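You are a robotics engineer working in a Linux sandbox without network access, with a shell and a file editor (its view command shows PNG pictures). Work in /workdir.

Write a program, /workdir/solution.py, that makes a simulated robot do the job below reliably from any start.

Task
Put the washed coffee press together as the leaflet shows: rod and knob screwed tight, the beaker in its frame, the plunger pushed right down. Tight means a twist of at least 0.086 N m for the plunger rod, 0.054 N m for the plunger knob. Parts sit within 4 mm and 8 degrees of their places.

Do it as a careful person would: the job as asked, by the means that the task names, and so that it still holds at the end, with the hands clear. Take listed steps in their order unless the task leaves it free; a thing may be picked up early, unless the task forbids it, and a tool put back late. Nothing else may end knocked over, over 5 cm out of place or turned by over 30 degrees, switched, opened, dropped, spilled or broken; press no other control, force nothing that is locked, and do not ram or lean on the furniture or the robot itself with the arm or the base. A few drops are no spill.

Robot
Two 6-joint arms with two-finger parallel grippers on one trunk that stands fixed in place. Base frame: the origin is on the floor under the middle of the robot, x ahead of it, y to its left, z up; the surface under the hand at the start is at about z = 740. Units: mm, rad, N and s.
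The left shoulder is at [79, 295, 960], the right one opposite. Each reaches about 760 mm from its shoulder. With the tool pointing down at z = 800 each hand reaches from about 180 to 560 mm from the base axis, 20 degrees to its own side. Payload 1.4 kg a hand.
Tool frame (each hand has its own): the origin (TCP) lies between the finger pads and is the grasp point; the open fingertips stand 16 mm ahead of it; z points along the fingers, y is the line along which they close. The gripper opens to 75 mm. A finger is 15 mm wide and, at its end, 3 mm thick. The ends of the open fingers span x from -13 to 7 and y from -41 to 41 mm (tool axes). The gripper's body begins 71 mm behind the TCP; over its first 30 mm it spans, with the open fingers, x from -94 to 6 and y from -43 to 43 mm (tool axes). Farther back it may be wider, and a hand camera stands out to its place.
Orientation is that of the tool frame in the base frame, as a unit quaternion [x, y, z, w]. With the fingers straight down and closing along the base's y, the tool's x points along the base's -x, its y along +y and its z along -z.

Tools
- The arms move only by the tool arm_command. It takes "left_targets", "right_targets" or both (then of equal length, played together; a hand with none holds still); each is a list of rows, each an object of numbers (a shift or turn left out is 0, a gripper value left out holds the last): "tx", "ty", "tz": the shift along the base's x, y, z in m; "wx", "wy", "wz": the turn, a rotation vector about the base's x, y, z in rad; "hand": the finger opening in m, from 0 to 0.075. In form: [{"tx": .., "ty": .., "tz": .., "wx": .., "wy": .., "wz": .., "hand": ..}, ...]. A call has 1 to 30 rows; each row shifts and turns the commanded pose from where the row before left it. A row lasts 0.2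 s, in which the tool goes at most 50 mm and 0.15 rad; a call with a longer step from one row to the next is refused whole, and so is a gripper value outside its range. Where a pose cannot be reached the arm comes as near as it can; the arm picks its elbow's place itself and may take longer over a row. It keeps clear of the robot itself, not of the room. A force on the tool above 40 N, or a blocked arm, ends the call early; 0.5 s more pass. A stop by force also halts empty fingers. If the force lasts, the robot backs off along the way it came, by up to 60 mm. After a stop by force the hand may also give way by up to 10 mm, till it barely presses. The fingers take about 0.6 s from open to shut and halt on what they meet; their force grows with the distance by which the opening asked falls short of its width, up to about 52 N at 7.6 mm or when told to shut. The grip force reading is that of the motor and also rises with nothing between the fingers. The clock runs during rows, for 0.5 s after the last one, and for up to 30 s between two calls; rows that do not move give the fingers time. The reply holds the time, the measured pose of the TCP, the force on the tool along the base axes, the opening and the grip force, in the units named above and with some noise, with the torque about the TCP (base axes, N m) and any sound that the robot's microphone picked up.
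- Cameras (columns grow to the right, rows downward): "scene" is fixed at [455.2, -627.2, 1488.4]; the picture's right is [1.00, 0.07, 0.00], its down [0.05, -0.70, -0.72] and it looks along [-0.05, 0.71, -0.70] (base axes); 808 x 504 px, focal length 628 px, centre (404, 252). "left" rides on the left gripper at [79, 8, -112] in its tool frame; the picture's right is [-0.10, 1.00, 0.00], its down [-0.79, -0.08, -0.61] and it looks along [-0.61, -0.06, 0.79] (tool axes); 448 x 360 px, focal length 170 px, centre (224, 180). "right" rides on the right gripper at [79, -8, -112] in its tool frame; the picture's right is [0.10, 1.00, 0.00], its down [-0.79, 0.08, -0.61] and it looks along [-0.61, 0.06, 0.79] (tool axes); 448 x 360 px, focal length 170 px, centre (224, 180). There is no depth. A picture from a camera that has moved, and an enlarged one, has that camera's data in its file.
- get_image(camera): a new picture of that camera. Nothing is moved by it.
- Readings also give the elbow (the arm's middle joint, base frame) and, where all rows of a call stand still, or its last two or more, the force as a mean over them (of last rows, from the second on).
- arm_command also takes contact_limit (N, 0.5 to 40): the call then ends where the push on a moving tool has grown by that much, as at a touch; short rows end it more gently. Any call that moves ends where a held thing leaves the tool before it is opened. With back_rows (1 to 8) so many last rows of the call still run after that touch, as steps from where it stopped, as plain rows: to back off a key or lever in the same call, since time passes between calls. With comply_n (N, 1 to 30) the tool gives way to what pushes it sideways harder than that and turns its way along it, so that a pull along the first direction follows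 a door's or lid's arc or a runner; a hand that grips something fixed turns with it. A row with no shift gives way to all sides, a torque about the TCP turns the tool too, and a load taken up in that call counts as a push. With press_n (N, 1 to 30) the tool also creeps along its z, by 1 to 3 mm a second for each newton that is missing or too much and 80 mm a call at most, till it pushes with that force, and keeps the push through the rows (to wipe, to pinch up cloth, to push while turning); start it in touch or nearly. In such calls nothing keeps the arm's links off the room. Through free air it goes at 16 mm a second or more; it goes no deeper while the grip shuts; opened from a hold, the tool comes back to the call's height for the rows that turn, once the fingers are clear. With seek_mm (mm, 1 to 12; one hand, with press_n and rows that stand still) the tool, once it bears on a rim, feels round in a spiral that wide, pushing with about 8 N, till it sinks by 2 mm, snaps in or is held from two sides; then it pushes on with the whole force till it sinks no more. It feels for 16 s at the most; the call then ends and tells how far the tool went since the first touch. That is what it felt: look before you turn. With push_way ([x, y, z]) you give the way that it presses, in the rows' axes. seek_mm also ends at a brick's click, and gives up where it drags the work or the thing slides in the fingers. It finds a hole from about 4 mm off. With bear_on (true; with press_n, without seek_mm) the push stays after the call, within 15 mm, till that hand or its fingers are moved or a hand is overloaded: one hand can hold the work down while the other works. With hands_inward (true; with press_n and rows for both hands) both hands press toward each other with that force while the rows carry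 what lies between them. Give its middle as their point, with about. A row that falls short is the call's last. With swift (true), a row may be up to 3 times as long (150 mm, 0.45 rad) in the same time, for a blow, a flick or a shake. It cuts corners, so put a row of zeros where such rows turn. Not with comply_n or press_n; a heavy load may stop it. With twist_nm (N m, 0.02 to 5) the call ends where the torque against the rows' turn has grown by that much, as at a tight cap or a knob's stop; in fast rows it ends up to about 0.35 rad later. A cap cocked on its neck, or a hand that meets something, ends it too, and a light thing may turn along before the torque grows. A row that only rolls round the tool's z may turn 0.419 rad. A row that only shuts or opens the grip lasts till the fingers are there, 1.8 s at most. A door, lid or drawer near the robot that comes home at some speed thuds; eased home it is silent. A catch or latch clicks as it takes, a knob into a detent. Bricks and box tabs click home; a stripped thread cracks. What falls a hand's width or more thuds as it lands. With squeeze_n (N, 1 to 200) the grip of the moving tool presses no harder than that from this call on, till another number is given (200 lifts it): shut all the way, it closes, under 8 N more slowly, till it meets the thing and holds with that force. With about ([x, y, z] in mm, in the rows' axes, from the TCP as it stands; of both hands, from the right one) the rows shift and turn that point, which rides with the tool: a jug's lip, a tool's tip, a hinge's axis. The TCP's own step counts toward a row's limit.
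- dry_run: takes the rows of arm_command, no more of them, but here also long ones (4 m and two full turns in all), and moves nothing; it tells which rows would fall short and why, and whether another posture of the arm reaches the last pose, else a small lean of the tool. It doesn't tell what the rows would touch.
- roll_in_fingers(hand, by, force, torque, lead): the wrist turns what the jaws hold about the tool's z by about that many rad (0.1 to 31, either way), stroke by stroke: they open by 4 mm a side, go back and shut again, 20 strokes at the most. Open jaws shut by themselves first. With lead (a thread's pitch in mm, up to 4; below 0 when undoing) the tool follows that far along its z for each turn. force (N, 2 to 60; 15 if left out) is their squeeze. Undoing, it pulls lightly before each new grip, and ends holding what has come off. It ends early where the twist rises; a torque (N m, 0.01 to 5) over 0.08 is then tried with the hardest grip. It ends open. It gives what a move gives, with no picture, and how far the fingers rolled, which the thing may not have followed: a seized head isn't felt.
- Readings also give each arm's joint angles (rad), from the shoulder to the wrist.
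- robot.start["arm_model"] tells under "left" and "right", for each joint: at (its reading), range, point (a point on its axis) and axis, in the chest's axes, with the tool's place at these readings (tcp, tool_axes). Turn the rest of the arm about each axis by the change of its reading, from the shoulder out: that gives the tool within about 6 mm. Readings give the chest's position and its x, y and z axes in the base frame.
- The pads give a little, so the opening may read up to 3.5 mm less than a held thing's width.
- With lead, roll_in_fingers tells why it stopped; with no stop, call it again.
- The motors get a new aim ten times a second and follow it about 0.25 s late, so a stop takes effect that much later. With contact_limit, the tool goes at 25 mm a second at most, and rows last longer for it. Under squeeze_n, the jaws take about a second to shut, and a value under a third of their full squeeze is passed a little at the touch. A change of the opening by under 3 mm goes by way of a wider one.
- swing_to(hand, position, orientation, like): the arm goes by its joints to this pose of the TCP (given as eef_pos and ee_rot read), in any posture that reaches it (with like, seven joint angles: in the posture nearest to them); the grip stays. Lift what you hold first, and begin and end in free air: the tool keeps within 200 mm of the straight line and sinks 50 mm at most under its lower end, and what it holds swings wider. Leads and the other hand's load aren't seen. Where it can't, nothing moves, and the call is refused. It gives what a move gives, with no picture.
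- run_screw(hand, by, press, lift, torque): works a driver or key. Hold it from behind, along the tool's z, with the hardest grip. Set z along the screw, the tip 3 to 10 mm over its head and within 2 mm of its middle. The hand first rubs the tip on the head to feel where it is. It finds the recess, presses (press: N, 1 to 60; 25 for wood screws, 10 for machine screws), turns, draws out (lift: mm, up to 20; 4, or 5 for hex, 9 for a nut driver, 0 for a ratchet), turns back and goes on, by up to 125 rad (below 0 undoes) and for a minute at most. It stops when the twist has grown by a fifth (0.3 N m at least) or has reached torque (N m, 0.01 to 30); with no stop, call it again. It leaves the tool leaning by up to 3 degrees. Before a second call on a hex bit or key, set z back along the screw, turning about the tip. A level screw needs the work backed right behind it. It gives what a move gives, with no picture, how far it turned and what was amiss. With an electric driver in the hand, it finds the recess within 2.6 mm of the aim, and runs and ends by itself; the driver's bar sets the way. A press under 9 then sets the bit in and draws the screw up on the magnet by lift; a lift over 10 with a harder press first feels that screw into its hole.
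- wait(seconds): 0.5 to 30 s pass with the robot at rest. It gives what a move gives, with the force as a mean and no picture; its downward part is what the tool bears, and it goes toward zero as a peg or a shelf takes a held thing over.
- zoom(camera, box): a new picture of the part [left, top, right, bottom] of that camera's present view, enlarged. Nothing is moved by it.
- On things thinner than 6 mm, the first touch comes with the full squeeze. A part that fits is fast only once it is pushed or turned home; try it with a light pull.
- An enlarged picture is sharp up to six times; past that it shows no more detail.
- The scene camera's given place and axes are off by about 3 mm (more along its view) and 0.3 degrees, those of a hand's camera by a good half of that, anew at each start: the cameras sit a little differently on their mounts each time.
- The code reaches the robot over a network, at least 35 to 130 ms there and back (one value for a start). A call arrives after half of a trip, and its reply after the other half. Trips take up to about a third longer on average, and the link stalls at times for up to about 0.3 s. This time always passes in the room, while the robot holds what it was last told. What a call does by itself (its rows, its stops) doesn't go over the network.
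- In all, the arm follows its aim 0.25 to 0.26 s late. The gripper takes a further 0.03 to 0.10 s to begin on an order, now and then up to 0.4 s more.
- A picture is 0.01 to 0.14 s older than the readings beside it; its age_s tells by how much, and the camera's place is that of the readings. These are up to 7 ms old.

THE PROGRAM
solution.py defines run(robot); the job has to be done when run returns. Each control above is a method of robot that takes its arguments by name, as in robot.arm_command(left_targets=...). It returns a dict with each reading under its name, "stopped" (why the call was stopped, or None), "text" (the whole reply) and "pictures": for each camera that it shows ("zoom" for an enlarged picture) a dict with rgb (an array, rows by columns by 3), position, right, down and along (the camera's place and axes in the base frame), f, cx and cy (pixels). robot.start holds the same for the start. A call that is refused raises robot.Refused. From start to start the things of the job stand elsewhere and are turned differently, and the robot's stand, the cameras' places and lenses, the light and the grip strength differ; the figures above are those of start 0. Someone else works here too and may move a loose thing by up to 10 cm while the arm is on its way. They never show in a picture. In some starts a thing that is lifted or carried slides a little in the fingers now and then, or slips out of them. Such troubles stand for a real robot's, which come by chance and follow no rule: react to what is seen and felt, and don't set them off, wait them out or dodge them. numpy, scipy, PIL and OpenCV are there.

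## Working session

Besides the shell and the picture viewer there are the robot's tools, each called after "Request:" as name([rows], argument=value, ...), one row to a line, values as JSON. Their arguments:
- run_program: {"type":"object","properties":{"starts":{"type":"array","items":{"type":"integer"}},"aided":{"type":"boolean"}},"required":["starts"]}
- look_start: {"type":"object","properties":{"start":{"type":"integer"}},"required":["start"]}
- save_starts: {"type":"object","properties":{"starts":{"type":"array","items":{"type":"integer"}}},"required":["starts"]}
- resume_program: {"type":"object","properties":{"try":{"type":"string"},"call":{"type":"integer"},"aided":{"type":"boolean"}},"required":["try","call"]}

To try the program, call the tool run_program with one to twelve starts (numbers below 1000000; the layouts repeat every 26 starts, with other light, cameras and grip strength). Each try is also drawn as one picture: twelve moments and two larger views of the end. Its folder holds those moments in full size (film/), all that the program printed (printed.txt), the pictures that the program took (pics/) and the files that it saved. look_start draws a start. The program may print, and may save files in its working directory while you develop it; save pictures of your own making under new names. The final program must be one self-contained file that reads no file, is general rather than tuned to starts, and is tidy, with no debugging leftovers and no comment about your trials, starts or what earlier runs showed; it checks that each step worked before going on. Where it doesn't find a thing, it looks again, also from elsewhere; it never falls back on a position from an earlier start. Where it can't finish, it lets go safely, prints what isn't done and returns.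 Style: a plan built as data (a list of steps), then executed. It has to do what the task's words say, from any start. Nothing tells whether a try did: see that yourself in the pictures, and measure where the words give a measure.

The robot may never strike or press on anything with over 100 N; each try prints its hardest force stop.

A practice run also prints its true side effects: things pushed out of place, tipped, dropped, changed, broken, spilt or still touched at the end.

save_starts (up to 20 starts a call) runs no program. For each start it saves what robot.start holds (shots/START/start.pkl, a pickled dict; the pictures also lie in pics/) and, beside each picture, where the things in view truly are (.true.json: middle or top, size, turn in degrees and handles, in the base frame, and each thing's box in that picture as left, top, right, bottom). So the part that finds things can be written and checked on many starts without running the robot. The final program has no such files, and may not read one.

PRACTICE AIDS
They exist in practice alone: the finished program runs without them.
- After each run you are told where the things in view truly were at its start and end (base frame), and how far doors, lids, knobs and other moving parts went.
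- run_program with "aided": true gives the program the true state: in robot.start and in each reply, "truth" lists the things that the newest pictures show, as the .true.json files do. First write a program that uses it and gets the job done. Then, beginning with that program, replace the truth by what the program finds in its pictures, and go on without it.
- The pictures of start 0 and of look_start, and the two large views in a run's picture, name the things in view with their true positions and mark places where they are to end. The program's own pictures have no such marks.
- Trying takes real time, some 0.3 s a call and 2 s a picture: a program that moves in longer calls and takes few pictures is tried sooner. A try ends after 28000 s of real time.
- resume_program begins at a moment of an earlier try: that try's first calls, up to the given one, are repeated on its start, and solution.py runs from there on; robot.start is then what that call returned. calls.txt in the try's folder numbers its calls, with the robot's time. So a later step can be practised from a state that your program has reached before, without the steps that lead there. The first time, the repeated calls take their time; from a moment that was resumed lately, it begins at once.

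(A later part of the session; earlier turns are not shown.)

Request:
run_program(starts=[0,1,2,3,5,6,8,10])

```text
start 0: the program ran to its end; ended at 1238 s after 385 calls; force stops 0; side effects: none; picture: runs/032_start0/film.png
truly, at the start (base frame, mm): cross plate middle [410.0, -49.0, 749.0], turned -40.0 degrees; mesh disc middle [283.0, 26.0, 759.0], turned -48.0 degrees; spring plate middle [354.0, 90.0, 760.0], turned -48.0 degrees; press lid middle [450.0, -192.0, 759.0], turned 143.0 degrees; glass beaker middle [654.0, 23.0, 799.0], turned 171.0 degrees; press frame middle [494.0, 72.0, 793.0], turned 39.0 degrees; plunger rod middle [413.0, 143.0, 822.0], turned -138.0 degrees; plunger knob middle [494.0, -112.0, 752.0], turned 78.0 degrees; drying board middle [343.0, 80.0, 749.0], turned -48.0 degrees; leaflet middle [549.0, 326.0, 873.0], turned -49.0 degrees; pizza box lid flap middle [182.0, 292.0, 741.0], turned to 0.0 degrees (shut 90.0, open 0.0); pizza box left lid wing middle [181.0, 447.0, 741.0], turned to 0.0 degrees (shut 90.0, open 0.0); pizza box lid middle [101.0, 372.0, 741.0], turned to 0.0 degrees (shut 90.0, open 0.0)
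truly, at the end (base frame, mm): cross plate middle [410.0, -49.0, 749.0], turned -40.0 degrees; mesh disc middle [283.0, 26.0, 759.0], turned -48.0 degrees; spring plate middle [354.0, 90.0, 760.0], turned -48.0 degrees; press lid middle [450.0, -192.0, 759.0], turned 143.0 degrees; glass beaker middle [654.0, 23.0, 799.0], turned 171.0 degrees; press frame middle [494.0, 72.0, 793.0], turned 39.0 degrees; plunger rod middle [413.0, 143.0, 822.0], turned -138.0 degrees; plunger knob middle [494.0, -112.0, 752.0], turned 78.0 degrees; pizza box lid flap middle [182.0, 292.0, 741.0], turned to 0.0 degrees (shut 90.0, open 0.0); leaflet middle [549.0, 326.0, 873.0], turned -49.0 degrees; pizza box left lid wing middle [181.0, 447.0, 741.0], turned to 0.0 degrees (shut 90.0, open 0.0); pizza box lid middle [101.0, 372.0, 741.0], turned to 0.0 degrees (shut 90.0, open 0.0); drying board middle [343.0, 80.0, 749.0], turned -48.0 degrees
truly, parts that move: pizza box lid flap turns from 90 (shut) to 0 (open) degrees: 0 at the start, 0 to 0 on the way, 0 at the end; pizza box left lid wing turns from 90 (shut) to 0 (open) degrees: 0 at the start, 0 to 0 on the way, 0 at the end; pizza box lid turns from 90 (shut) to 0 (open) degrees: 0 at the start, 0 to 0 on the way, 0 at the end
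[384] step 0 could not find the beaker

start 1: the program ran to its end; ended at 1013 s after 533 calls; force stops 0; side effects: none; picture: runs/032_start1/film.png
truly, at the start (base frame, mm): cross plate middle [303.0, 5.0, 749.0], turned 62.0 degrees; mesh disc middle [422.0, 92.0, 759.0], turned -83.0 degrees; spring plate middle [516.0, 103.0, 760.0], turned -83.0 degrees; press lid middle [408.0, -59.0, 759.0], turned -107.0 degrees; glass beaker middle [475.0, -203.0, 799.0], turned 8.0 degrees; press frame middle [516.0, -47.0, 793.0], turned 87.0 degrees; plunger rod middle [596.0, 113.0, 822.0], turned -173.0 degrees; plunger knob middle [331.0, -159.0, 752.0], turned -51.0 degrees; drying board middle [501.0, 101.0, 749.0], turned -83.0 degrees; tea towel middle [437.0, -407.0, 757.0]; pizza box lid flap middle [485.0, 378.0, 741.0], turned to 0.0 degrees (shut 90.0, open 0.0)
truly, at the end (base frame, mm): cross plate middle [506.0, -60.0, 758.0], turned -149.0 degrees; mesh disc middle [507.0, -61.0, 752.0], turned 45.0 degrees; spring plate middle [507.0, -61.0, 754.0], turned 17.0 degrees; press lid middle [506.0, -61.0, 871.0], turned 129.0 degrees; glass beaker middle [506.0, -61.0, 805.0], turned -13.0 degrees; press frame middle [513.0, -41.0, 793.0], turned 69.0 degrees; plunger rod middle [506.0, -60.0, 830.0], turned -85.0 degrees; plunger knob middle [506.0, -60.0, 909.0], turned -170.0 degrees; tea towel middle [437.0, -407.0, 757.0]; pizza box lid flap middle [485.0, 378.0, 741.0], turned to 0.0 degrees (shut 90.0, open 0.0); pizza box right lid wing middle [376.0, 488.0, 741.0], turned to 0.0 degrees (shut 90.0, open 0.0); pizza box lid middle [485.0, 491.0, 741.0], turned to 0.0 degrees (shut 90.0, open 0.0); drying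 board middle [502.0, 103.0, 749.0], turned -83.0 degrees; pizza box right back ear middle [367.0, 610.0, 741.0], turned to 0.0 degrees (shut 90.0, open 0.0)
truly, parts that move: pizza box lid flap turns from 90 (shut) to 0 (open) degrees: 0 at the start, 0 to 0 on the way, 0 at the end; pizza box right lid wing turns from 90 (shut) to 0 (open) degrees: 0 at the start, 0 to 0 on the way, 0 at the end; pizza box lid turns from 90 (shut) to 0 (open) degrees: 0 at the start, 0 to 0 on the way, 0 at the end; pizza box right back ear turns from 90 (shut) to 0 (open) degrees: 0 at the start, 0 to 0 on the way, 0 at the end; pizza box left lid wing turns from 90 (shut) to 0 (open) degrees: 0 at the start, 0 to 0 on the way, 0 at the end

start 2: the program ran to its end; ended at 916 s after 410 calls; force stops 0; side effects: press rod is still touched; picture: runs/032_start2/film.png
truly, at the start (base frame, mm): cross plate middle [309.0, -169.0, 749.0], turned 162.0 degrees; mesh disc middle [347.0, -23.0, 759.0], turned -76.0 degrees; spring plate middle [439.0, 0.0, 760.0], turned -76.0 degrees; press lid middle [329.0, -351.0, 759.0], turned -73.0 degrees; glass beaker middle [460.0, -315.0, 799.0], turned 28.0 degrees; press frame middle [508.0, -183.0, 793.0], turned 178.0 degrees; plunger rod middle [517.0, 19.0, 822.0], turned -166.0 degrees; plunger knob middle [384.0, -118.0, 752.0], turned -70.0 degrees; drying board middle [425.0, -4.0, 749.0], turned -76.0 degrees; pizza box lid flap middle [435.0, 227.0, 741.0], turned to 0.0 degrees (shut 90.0, open 0.0); tea towel middle [386.0, -557.0, 757.0]; pizza box right lid wing middle [326.0, 337.0, 741.0], turned to 0.0 degrees (shut 90.0, open 0.0); pizza box lid middle [435.0, 341.0, 741.0], turned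 to 0.0 degrees (shut 90.0, open 0.0)
truly, at the end (base frame, mm): cross plate middle [271.0, 290.0, 768.0], turned 11.0 degrees; mesh disc middle [276.0, 289.0, 763.0], turned 97.0 degrees; spring plate middle [274.0, 289.0, 765.0], turned 130.0 degrees; press lid middle [329.0, -351.0, 759.0], turned -73.0 degrees; glass beaker middle [460.0, -315.0, 799.0], turned 28.0 degrees; press frame middle [508.0, -183.0, 793.0], turned 178.0 degrees; plunger rod middle [211.0, 293.0, 817.0], turned -121.0 degrees; plunger knob middle [384.0, -118.0, 752.0], turned -70.0 degrees; pizza box right lid wing middle [326.0, 337.0, 741.0], turned to -0.1 degrees (shut 90.0, open 0.0); pizza box lid middle [435.0, 341.0, 741.0], turned to -0.0 degrees (shut 90.0, open 0.0); pizza box lid flap middle [435.0, 227.0, 741.0], turned to 0.1 degrees (shut 90.0, open 0.0); pizza box right back ear middle [317.0, 460.0, 741.0], turned to 0.0 degrees (shut 90.0, open 0.0); pizza box back wall middle [435.0, 459.0, 741.0], turned to 0.0 degrees (shut 90.0, open 0.0); pizza box left lid wing middle [544.0, 337.0, 741.0], turned to 0.0 degrees (shut 90.0, open 0.0); tea towel middle [386.0, -557.0, 757.0]; pizza box right side middle [317.0, 581.0, 741.0], turned to 0.0 degrees (shut 90.0, open 0.0)
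truly, parts that move: pizza box lid flap turns from 90 (shut) to 0 (open) degrees: 0 at the start, 0 to 0.1 on the way, 0.1 at the end; pizza box right lid wing turns from 90 (shut) to 0 (open) degrees: 0 at the start, -0.1 to 0 on the way, -0.1 at the end; pizza box lid turns from 90 (shut) to 0 (open) degrees: 0 at the start, 0 to 0 on the way, -0 at the end; pizza box left lid wing turns from 90 (shut) to 0 (open) degrees: 0 at the start, 0 to 0 on the way, 0 at the end; pizza box right back ear turns from 90 (shut) to 0 (open) degrees: 0 at the start, 0 to 0 on the way, 0 at the end; pizza box back wall turns from 90 (shut) to 0 (open) degrees: -0 at the start, -0 to -0 on the way, 0 at the end; pizza box right side turns from 90 (shut) to 0 (open) degrees: 0 at the start, 0 to 0 on the way, 0 at the end
[407] step 4 lost sight of the cross plate

start 3: the program ran to its end; ended at 1798 s after 993 calls; force stops 0; side effects: none; picture: runs/032_start3/film.png
truly, at the start (base frame, mm): cross plate middle [355.0, 7.0, 749.0], turned 165.0 degrees; mesh disc middle [407.0, 212.0, 759.0], turned -90.0 degrees; spring plate middle [502.0, 212.0, 760.0], turned -90.0 degrees; press lid middle [285.0, -102.0, 759.0], turned 25.0 degrees; glass beaker middle [564.0, -132.0, 799.0], turned -16.0 degrees; press frame middle [478.0, 22.0, 793.0], turned -114.0 degrees; plunger rod middle [582.0, 213.0, 822.0], turned -180.0 degrees; plunger knob middle [435.0, -187.0, 752.0], turned -163.0 degrees; tea towel middle [386.0, -407.0, 757.0]; drying board middle [487.0, 212.0, 749.0], turned -90.0 degrees; pizza box lid flap middle [435.0, 377.0, 741.0], turned to 0.0 degrees (shut 90.0, open 0.0); pizza box right lid wing middle [326.0, 487.0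, 741.0], turned to 0.0 degrees (shut 90.0, open 0.0); yellow napkin middle [627.0, -411.0, 755.0]; pizza box lid middle [435.0, 491.0, 741.0], turned to 0.0 degrees (shut 90.0, open 0.0)
truly, at the end (base frame, mm): cross plate middle [282.0, -313.0, 770.0], turned -69.0 degrees; mesh disc middle [276.0, -315.0, 770.0], turned 108.0 degrees; spring plate middle [279.0, -315.0, 769.0], turned 106.0 degrees; press lid middle [379.0, -280.0, 774.0], turned -65.0 degrees; glass beaker middle [523.0, -156.0, 799.0], turned -50.0 degrees; press frame middle [478.0, 22.0, 793.0], turned -114.0 degrees; plunger rod middle [351.0, -290.0, 772.0], turned -71.0 degrees; plunger knob middle [425.0, -264.0, 774.0], turned 108.0 degrees; tea towel middle [387.0, -407.0, 756.0]; pizza box lid flap middle [435.0, 377.0, 741.0], turned to 0.0 degrees (shut 90.0, open 0.0); pizza box right lid wing middle [326.0, 487.0, 741.0], turned to 0.0 degrees (shut 90.0, open 0.0); drying board middle [487.0, 212.0, 749.0], turned -90.0 degrees; pizza box lid middle [435.0, 491.0, 741.0], turned to 0.0 degrees (shut 90.0, open 0.0); pizza box right back ear middle [318.0, 610.0, 741.0], turned to 0.0 degrees (shut 90.0, open 0.0); pizza box left lid wing middle [544.0, 487.0, 741.0], turned to 0.0 degrees (shut 90.0, open 0.0); pizza box back wall middle [435.0, 609.0, 741.0], turned to -0.0 degrees (shut 90.0, open 0.0)
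truly, parts that move: pizza box lid flap turns from 90 (shut) to 0 (open) degrees: 0 at the start, 0 to 0 on the way, 0 at the end; pizza box right lid wing turns from 90 (shut) to 0 (open) degrees: 0 at the start, 0 to 0 on the way, 0 at the end; pizza box lid turns from 90 (shut) to 0 (open) degrees: 0 at the start, 0 to 0 on the way, 0 at the end; pizza box right back ear turns from 90 (shut) to 0 (open) degrees: 0 at the start, 0 to 0 on the way, 0 at the end; pizza box left lid wing turns from 90 (shut) to 0 (open) degrees: 0 at the start, 0 to 0 on the way, 0 at the end; pizza box back wall turns from 90 (shut) to 0 (open) degrees: -0 at the start, -0 to -0 on the way, -0 at the end; pizza box left back ear turns from 90 (shut) to 0 (open) degrees: 0 at the start, 0 to 0 on the way, 0 at the end
[990] step 10 lost sight of the beaker

start 5: the program ran to its end; ended at 1375 s after 770 calls; force stops 0; side effects: press cross on the floor; press mesh on the floor; press spiral on the floor; press rod on the floor; press lid on the floor; picture: runs/032_start5/film.png
truly, at the start (base frame, mm): cross plate middle [378.0, -125.0, 749.0], turned -112.0 degrees; mesh disc middle [351.0, 108.0, 759.0], turned -97.0 degrees; spring plate middle [445.0, 96.0, 760.0], turned -97.0 degrees; press lid middle [550.0, -265.0, 759.0], turned -90.0 degrees; glass beaker middle [425.0, -286.0, 799.0], turned -107.0 degrees; press frame middle [501.0, -120.0, 793.0], turned -109.0 degrees; plunger rod middle [525.0, 85.0, 822.0], turned 173.0 degrees; plunger knob middle [282.0, -234.0, 752.0], turned -18.0 degrees; tea towel middle [386.0, -507.0, 757.0]; drying board middle [431.0, 97.0, 749.0], turned -97.0 degrees; pizza box lid flap middle [435.0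, 277.0, 741.0], turned to 0.0 degrees (shut 90.0, open 0.0); pizza box right lid wing middle [326.0, 387.0, 741.0], turned to 0.0 degrees (shut 90.0, open 0.0); pizza box lid middle [435.0, 391.0, 741.0], turned to 0.0 degrees (shut 90.0, open 0.0)
truly, at the end (base frame, mm): cross plate middle [226.0, -301.0, 9.0], turned -26.0 degrees; mesh disc middle [225.0, -301.0, 3.0], turned -56.0 degrees; spring plate middle [226.0, -301.0, 5.0], turned -67.0 degrees; press lid middle [226.0, -301.0, 31.0], turned -33.0 degrees; glass beaker middle [425.0, -286.0, 799.0], turned -107.0 degrees; press frame middle [501.0, -120.0, 793.0], turned -109.0 degrees; plunger rod middle [226.0, -301.0, 81.0], turned -157.0 degrees; plunger knob middle [226.0, -301.0, 165.0], turned -20.0 degrees; pizza box right lid wing middle [326.0, 387.0, 741.0], turned to 0.0 degrees (shut 90.0, open 0.0); pizza box lid flap middle [435.0, 277.0, 741.0], turned to 0.0 degrees (shut 90.0, open 0.0); pizza box lid middle [435.0, 391.0, 741.0], turned to 0.0 degrees (shut 90.0, open 0.0); pizza box right back ear middle [317.0, 510.0, 741.0], turned to 0.0 degrees (shut 90.0, open 0.0); tea towel middle [386.0, -507.0, 757.0]; drying board middle [431.0, 97.0, 749.0], turned -97.0 degrees; pizza box back wall middle [435.0, 509.0, 741.0], turned to -0.0 degrees (shut 90.0, open 0.0); pizza box left lid wing middle [544.0, 387.0, 741.0], turned to 0.0 degrees (shut 90.0, open 0.0)
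truly, parts that move: pizza box lid flap turns from 90 (shut) to 0 (open) degrees: 0 at the start, 0 to 0 on the way, 0 at the end; pizza box right lid wing turns from 90 (shut) to 0 (open) degrees: 0 at the start, 0 to 0 on the way, 0 at the end; pizza box lid turns from 90 (shut) to 0 (open) degrees: 0 at the start, 0 to 0 on the way, 0 at the end; pizza box left lid wing turns from 90 (shut) to 0 (open) degrees: 0 at the start, 0 to 0 on the way, 0 at the end; pizza box right back ear turns from 90 (shut) to 0 (open) degrees: 0 at the start, 0 to 0 on the way, 0 at the end; pizza box back wall turns from 90 (shut) to 0 (open) degrees: -0 at the start, -0 to -0 on the way, -0 at the end; pizza box right side turns from 90 (shut) to 0 (open) degrees: 0 at the start, 0 to 0 on the way, 0 at the end; pizza box left back ear turns from 90 (shut) to 0 (open) degrees: 0 at the start, 0 to 0 on the way, 0 at the end
[761] step 7 lost sight of the cross plate

start 6: the program ran to its end; ended at 1464 s after 789 calls; force stops 0; side effects: press cross on the floor; press mesh on the floor; press spiral on the floor; press rod on the floor; press lid on the floor; press knob on the floor; picture: runs/032_start6/film.png
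truly, at the start (base frame, mm): cross plate middle [387.0, -87.0, 749.0], turned -26.0 degrees; mesh disc middle [342.0, 64.0, 759.0], turned -84.0 degrees; spring plate middle [436.0, 74.0, 760.0], turned -84.0 degrees; press lid middle [346.0, -229.0, 759.0], turned 143.0 degrees; glass beaker middle [492.0, -310.0, 799.0], turned 55.0 degrees; press frame middle [485.0, -119.0, 793.0], turned -88.0 degrees; plunger rod middle [516.0, 81.0, 822.0], turned -174.0 degrees; plunger knob middle [344.0, -322.0, 752.0], turned 110.0 degrees; drying board middle [421.0, 72.0, 749.0], turned -84.0 degrees; pizza box lid flap middle [435.0, 228.0, 741.0], turned to 0.0 degrees (shut 90.0, open 0.0); pizza box right lid wing middle [326.0, 338.0, 741.0], turned to 0.0 degrees (shut 90.0, open 0.0); pizza box lid middle [435.0, 341.0, 741.0], turned to 0.0 degrees (shut 90.0, open 0.0)
truly, at the end (base frame, mm): cross plate middle [-69.0, 395.0, 30.0], turned 74.0 degrees; mesh disc middle [-76.0, 397.0, 30.0], turned 73.0 degrees; spring plate middle [-73.0, 397.0, 29.0], turned 5.0 degrees; press lid middle [40.0, 364.0, 34.0], turned -89.0 degrees; glass beaker middle [502.0, -85.0, 773.0], turned 129.0 degrees; press frame middle [416.0, -167.0, 767.0], turned -44.0 degrees; plunger rod middle [0.0, 375.0, 31.0], turned -104.0 degrees; plunger knob middle [76.0, 353.0, 33.0], turned 73.0 degrees; pizza box right lid wing middle [326.0, 338.0, 741.0], turned to -0.0 degrees (shut 90.0, open 0.0); pizza box lid middle [435.0, 341.0, 741.0], turned to 0.0 degrees (shut 90.0, open 0.0); pizza box right back ear middle [317.0, 460.0, 741.0], turned to 0.0 degrees (shut 90.0, open 0.0); pizza box lid flap middle [435.0, 228.0, 741.0], turned to 0.0 degrees (shut 90.0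, open 0.0); pizza box back wall middle [435.0, 459.0, 741.0], turned to -0.0 degrees (shut 90.0, open 0.0); tea towel middle [387.0, -557.0, 757.0]; pizza box left lid wing middle [544.0, 338.0, 741.0], turned to 0.0 degrees (shut 90.0, open 0.0); drying board middle [421.0, 72.0, 749.0], turned -84.0 degrees
truly, parts that move: pizza box lid flap turns from 90 (shut) to 0 (open) degrees: 0 at the start, 0 to 0 on the way, 0 at the end; pizza box right lid wing turns from 90 (shut) to 0 (open) degrees: 0 at the start, 0 to 0 on the way, -0 at the end; pizza box lid turns from 90 (shut) to 0 (open) degrees: 0 at the start, 0 to 0 on the way, 0 at the end; pizza box left lid wing turns from 90 (shut) to 0 (open) degrees: 0 at the start, 0 to 0 on the way, 0 at the end; pizza box right back ear turns from 90 (shut) to 0 (open) degrees: 0 at the start, 0 to 0 on the way, 0 at the end; pizza box back wall turns from 90 (shut) to 0 (open) degrees: -0 at the start, -0 to -0 on the way, -0 at the end; pizza box right side turns from 90 (shut) to 0 (open) degrees: 0 at the start, 0 to 0 on the way, 0 at the end; pizza box left back ear turns from 90 (shut) to 0 (open) degrees: 0 at the start, 0 to 0 on the way, 0 at the end
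[786] step 10 lost sight of the beaker

start 8: the program ran to its end; ended at 1365 s after 738 calls; force stops 0; side effects: press rod on the floor; press lid on the floor; press knob on the floor; picture: runs/032_start8/film.png
truly, at the start (base frame, mm): cross plate middle [437.0, 20.0, 749.0], turned -20.0 degrees; mesh disc middle [445.0, 174.0, 759.0], turned -72.0 degrees; spring plate middle [536.0, 202.0, 760.0], turned -72.0 degrees; press lid middle [593.0, 29.0, 759.0], turned 166.0 degrees; glass beaker middle [479.0, -200.0, 799.0], turned -26.0 degrees; press frame middle [600.0, -95.0, 793.0], turned 172.0 degrees; plunger rod middle [612.0, 227.0, 822.0], turned -162.0 degrees; plunger knob middle [494.0, -57.0, 752.0], turned 128.0 degrees; pizza box right lid wing middle [426.0, 487.0, 741.0], turned to 0.0 degrees (shut 90.0, open 0.0); pizza box right back ear middle [418.0, 610.0, 741.0], turned to 0.0 degrees (shut 90.0, open 0.0); pizza box lid middle [535.0, 491.0, 741.0], turned to 0.0 degrees (shut 90.0, open 0.0); pizza box lid flap middle [535.0, 377.0, 741.0], turned to 0.0 degrees (shut 90.0, open 0.0); tea towel middle [486.0, -407.0, 757.0]; pizza box right side middle [417.0, 731.0, 741.0], turned to 0.0 degrees (shut 90.0, open 0.0); pizza box back wall middle [535.0, 609.0, 741.0], turned to -0.0 degrees (shut 90.0, open 0.0)
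truly, at the end (base frame, mm): cross plate middle [-40.0, 223.0, 72.0], turned -6.0 degrees; mesh disc middle [-41.0, 217.0, 75.0], turned 82.0 degrees; press lid middle [-36.0, 332.0, 27.0], turned -59.0 degrees; glass beaker middle [455.0, -204.0, 799.0], turned -25.0 degrees; press frame middle [600.0, -95.0, 793.0], turned 172.0 degrees; plunger knob middle [-35.0, 361.0, 13.0], turned 117.0 degrees; tea towel middle [486.0, -407.0, 757.0]; pizza box right lid wing middle [426.0, 487.0, 741.0], turned to 0.0 degrees (shut 90.0, open 0.0); drying board middle [521.0, 197.0, 749.0], turned -73.0 degrees; pizza box lid flap middle [535.0, 377.0, 741.0], turned to 0.0 degrees (shut 90.0, open 0.0); pizza box lid middle [535.0, 491.0, 741.0], turned to 0.0 degrees (shut 90.0, open 0.0); pizza box right back ear middle [418.0, 610.0, 741.0], turned to 0.0 degrees (shut 90.0, open 0.0)
truly, parts that move: pizza box right lid wing turns from 90 (shut) to 0 (open) degrees: 0 at the start, 0 to 0 on the way, 0 at the end; pizza box right back ear turns from 90 (shut) to 0 (open) degrees: 0 at the start, 0 to 0 on the way, 0 at the end; pizza box lid turns from 90 (shut) to 0 (open) degrees: 0 at the start, 0 to 0 on the way, 0 at the end; pizza box lid flap turns from 90 (shut) to 0 (open) degrees: 0 at the start, 0 to 0 on the way, 0 at the end; pizza box right side turns from 90 (shut) to 0 (open) degrees: 0 at the start, 0 to 0 on the way, 0 at the end; pizza box back wall turns from 90 (shut) to 0 (open) degrees: -0 at the start, -0 to -0 on the way, -0 at the end; pizza box left lid wing turns from 90 (shut) to 0 (open) degrees: 0 at the start, 0 to 0 on the way, 0 at the end; pizza box left back ear turns from 90 (shut) to 0 (open) degrees: 0 at the start, 0 to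 0 on the way, 0 at the end
[735] step 10 lost sight of the beaker

start 10: the program ran to its end; ended at 968 s after 449 calls; force stops 0; side effects: none; picture: runs/032_start10/film.png
truly, at the start (base frame, mm): cross plate middle [556.0, 246.0, 749.0], turned 25.0 degrees; mesh disc middle [425.0, 117.0, 759.0], turned -94.0 degrees; spring plate middle [520.0, 110.0, 760.0], turned -94.0 degrees; press lid middle [425.0, -80.0, 759.0], turned 85.0 degrees; glass beaker middle [538.0, -144.0, 799.0], turned -66.0 degrees; press frame middle [556.0, -23.0, 793.0], turned -19.0 degrees; plunger rod middle [599.0, 104.0, 822.0], turned 176.0 degrees; plunger knob middle [383.0, -177.0, 752.0], turned 96.0 degrees; tea towel middle [487.0, -407.0, 757.0]; drying board middle [505.0, 111.0, 749.0], turned -94.0 degrees; pizza box lid flap middle [535.0, 378.0, 741.0], turned to 0.0 degrees (shut 90.0, open 0.0); pizza box right lid wing middle [426.0, 488.0, 741.0], turned to 0.0 degrees (shut 90.0, open 0.0)
truly, at the end (base frame, mm): cross plate middle [440.0, -168.0, 749.0], turned 79.0 degrees; mesh disc middle [439.0, -168.0, 743.0], turned 11.0 degrees; spring plate middle [439.0, -168.0, 745.0], turned -21.0 degrees; press lid middle [425.0, -80.0, 759.0], turned 85.0 degrees; glass beaker middle [540.0, -145.0, 799.0], turned -66.0 degrees; press frame middle [556.0, -23.0, 793.0], turned -19.0 degrees; plunger rod middle [440.0, -168.0, 827.0], turned 144.0 degrees; plunger knob middle [383.0, -177.0, 752.0], turned 96.0 degrees; tea towel middle [487.0, -407.0, 757.0]; pizza box right lid wing middle [426.0, 488.0, 741.0], turned to 0.0 degrees (shut 90.0, open 0.0); pizza box lid flap middle [535.0, 378.0, 741.0], turned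 to 0.0 degrees (shut 90.0, open 0.0); drying board middle [504.0, 111.0, 749.0], turned -94.0 degrees; pizza box lid middle [535.0, 491.0, 741.0], turned to 0.0 degrees (shut 90.0, open 0.0); pizza box right back ear middle [417.0, 610.0, 741.0], turned to 0.0 degrees (shut 90.0, open 0.0)
truly, parts that move: pizza box lid flap turns from 90 (shut) to 0 (open) degrees: 0 at the start, 0 to 0 on the way, 0 at the end; pizza box right lid wing turns from 90 (shut) to 0 (open) degrees: 0 at the start, 0 to 0 on the way, 0 at the end; pizza box lid turns from 90 (shut) to 0 (open) degrees: 0 at the start, 0 to 0 on the way, 0 at the end; pizza box right back ear turns from 90 (shut) to 0 (open) degrees: 0 at the start, 0 to 0 on the way, 0 at the end; pizza box left lid wing turns from 90 (shut) to 0 (open) degrees: 0 at the start, 0 to 0 on the way, 0 at the end; pizza box back wall turns from 90 (shut) to 0 (open) degrees: -0 at the start, -0 to -0 on the way, -0 at the end
[438] step 4 lost sight of the cross plate
```

```bash
cd /workdir; for s in 1 2 3 5 6 8 10; do echo "== $s"; grep -E "TROUBLE|STEP|TEXT|STOP" runs/032_start$s/log.txt | sed -E 's/STEP ([0-9]+).*/S\1/; s/TROUBLE //; s/\[.(stack|start_thread|tighten|sink_plunger).*, .([a-z_]+)., .([a-z_]+).\]/<\2.\3>/' | cut -c1-110 | tr '\n' ' ' | cut -c1-1100; echo; done
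```

```text
== 1
[0] S0 [35] S1 [35] S2 [75] S3 [111] S4 [159] S5 [240] S6 [284] S7 [338] S8 [419] S9 [483] S10 [531] S11 

== 2
[0] S0 [35] S1 [54] S2 [86] S3 [132] S4 [167] the rod has come off the thread ['_run_module_as_main', '_run_code', '<module>', 'start_thread'] [210] lost sight of the cross plate ['<module>', 'start_thread', 'insert', 'align', 'watch'] [252] lost sight of the cross plate ['<module>', 'start_thread', 'insert', 'align', 'watch'] [294] lost sight of the cross plate ['<module>', 'start_thread', 'insert', 'align', 'watch'] [336] lost sight of the cross plate ['<module>', 'start_thread', 'insert', 'align', 'watch'] [378] lost sight of the cross plate ['<module>', 'start_thread', 'insert', 'align', 'watch'] [407] no way to bring the rod to its place ['_run_module_as_main', '_run_code', '<module>', 'give_up', 'set_do [409]   TEXT heard: thud 

== 3
[0] S0 [45] S1 [45] S2 [85] S3 [125] S4 [165] S5 [247] S6 [303] S7 [393] could not line the knob up ['_run_module_as_main', '_run_code', '<module>', 'start_thread', 'insert', 'a [434] S8 [517] S9 [616] the plunger does not go onto the beaker ['_run_module_as_main', '_run_code', '<module>', 'sink_plunger', [620] the right arm cannot reach its goal ['_run_module_as_main', '_run_code', '<module>', 'recover', 'glide'] [674] the plunger is not seen to be down on the beaker ['_run_module_as_main', '_run_code', '<module>', 'sink_ [746] the plunger is not seen to be down on the beaker ['_run_module_as_main', '_run_code', '<module>', 'sink_ [814] S10 [871] lost sight of the beaker ['_run_code', '<module>', 'stack', 'insert', 'entered', 'watch'] [893] lost sight of the beaker ['<module>', 'stack', 'insert', 'align', 'watch'] [915] lost sight of the beaker ['<module>', 'stack', 'insert', 'align', 'watch'] [937] lost sight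 of the beaker ['<module>', 'stack', 'insert', 'align', 'watch'] [959] lost sight of the beaker ['<module>', 'stack', 'insert', 'align', 'watch'] [981] lost sight of the beaker

== 5
[0] S0 [35] S1 [58] S2 [95] S3 [129] S4 [165] S5 [273] S6 [318] S7 [403] lost sight of the cross plate ['<module>', 'start_thread', 'insert', 'align', 'watch'] [471] lost sight of the cross plate ['<module>', 'start_thread', 'insert', 'align', 'watch'] [562] lost sight of the cross plate ['<module>', 'start_thread', 'insert', 'align', 'watch'] [633] lost sight of the cross plate ['<module>', 'start_thread', 'insert', 'align', 'watch'] [675] lost sight of the cross plate ['<module>', 'start_thread', 'insert', 'align', 'watch'] [732] lost sight of the cross plate ['<module>', 'start_thread', 'insert', 'align', 'watch'] [765]   TEXT right hand out of reach, approached as far as the arm can: row 4 (row 4: the arm would meet the r [767]   TEXT heard: thud, thud [768] something is in the way of the right arm ['_run_module_as_main', '_run_code', '<module>', 'give_up', 'se [770] something is in the way of the right arm ['_run_module_as_main', '_run_code', '<module>', 'give_up', 'wi 

== 6
[0] S0 [25] S1 [43] S2 [82] S3 [129] S4 [208] S5 [289] S6 [318] S7 [363] S8 [444] S9 [496] the plunger is not seen to be down on the beaker ['_run_module_as_main', '_run_code', '<module>', 'sink_ [521] S10 [547] lost sight of the beaker ['<module>', 'stack', 'insert', 'align', 'watch'] [589] lost sight of the beaker ['<module>', 'stack', 'insert', 'align', 'watch'] [631] lost sight of the beaker ['<module>', 'stack', 'insert', 'align', 'watch'] [673] lost sight of the beaker ['<module>', 'stack', 'insert', 'align', 'watch'] [715] lost sight of the beaker ['<module>', 'stack', 'insert', 'align', 'watch'] [757] lost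 sight of the beaker ['<module>', 'stack', 'insert', 'align', 'watch'] [786] no way to bring the beaker to its place ['_run_module_as_main', '_run_code', '<module>', 'give_up', 'set [788]   TEXT heard: thud, thud [789]   TEXT heard: thud, thud, thud 

== 8
[0] S0 [45] S1 [66] S2 [99] S3 [138] S4 [227] S5 [309] S6 [363] S7 [407] S8 [485] S9 [521] S10 [583] lost sight of the beaker ['<module>', 'stack', 'insert', 'align', 'watch'] [611] lost sight of the beaker ['<module>', 'stack', 'insert', 'align', 'watch'] [638] lost sight of the beaker ['<module>', 'stack', 'insert', 'align', 'watch'] [665] lost sight of the beaker ['<module>', 'stack', 'insert', 'align', 'watch'] [693] lost sight of the beaker ['<module>', 'stack', 'insert', 'align', 'watch'] [721] lost sight of the beaker ['<module>', 'stack', 'insert', 'align', 'watch'] [735] no way to bring the beaker to its place ['_run_module_as_main', '_run_code', '<module>', 'give_up', 'set [737]   TEXT heard: thud [738]   TEXT heard: thud 

== 10
[0] S0 [35] S1 [56] S2 [109] S3 [160] S4 [198] the rod has come off the thread ['_run_module_as_main', '_run_code', '<module>', 'start_thread'] [241] lost sight of the cross plate ['<module>', 'start_thread', 'insert', 'align', 'watch'] [283] lost sight of the cross plate ['<module>', 'start_thread', 'insert', 'align', 'watch'] [325] lost sight of the cross plate ['<module>', 'start_thread', 'insert', 'align', 'watch'] [367] lost sight of the cross plate ['<module>', 'start_thread', 'insert', 'align', 'watch'] [409] lost sight of the cross plate ['<module>', 'start_thread', 'insert', 'align', 'watch'] [447] the rod does not stand where it was put ['_run_module_as_main', '_run_code', '<module>', 'give_up', 'set 
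```

```bash
cd /workdir; ls; wc -l src/*.py; ls runs | tail -15
```

```text
dev
pics
runs
shots
solution.py
src
src_old1
src_old2
src_old3
start0
tmp
  134 src/a_geometry.py
   91 src/b_shapes.py
  205 src/c_vision.py
  143 src/d_belief.py
  248 src/e_arm.py
  175 src/f_scene.py
  207 src/g_plan.py
  494 src/h_job.py
   35 src/z_run.py
 1732 total
030_start5
030_start9
031_start12
031_start3
031_start5
031_start7
031_start9
032_start0
032_start1
032_start10
032_start2
032_start3
032_start5
032_start6
032_start8
```

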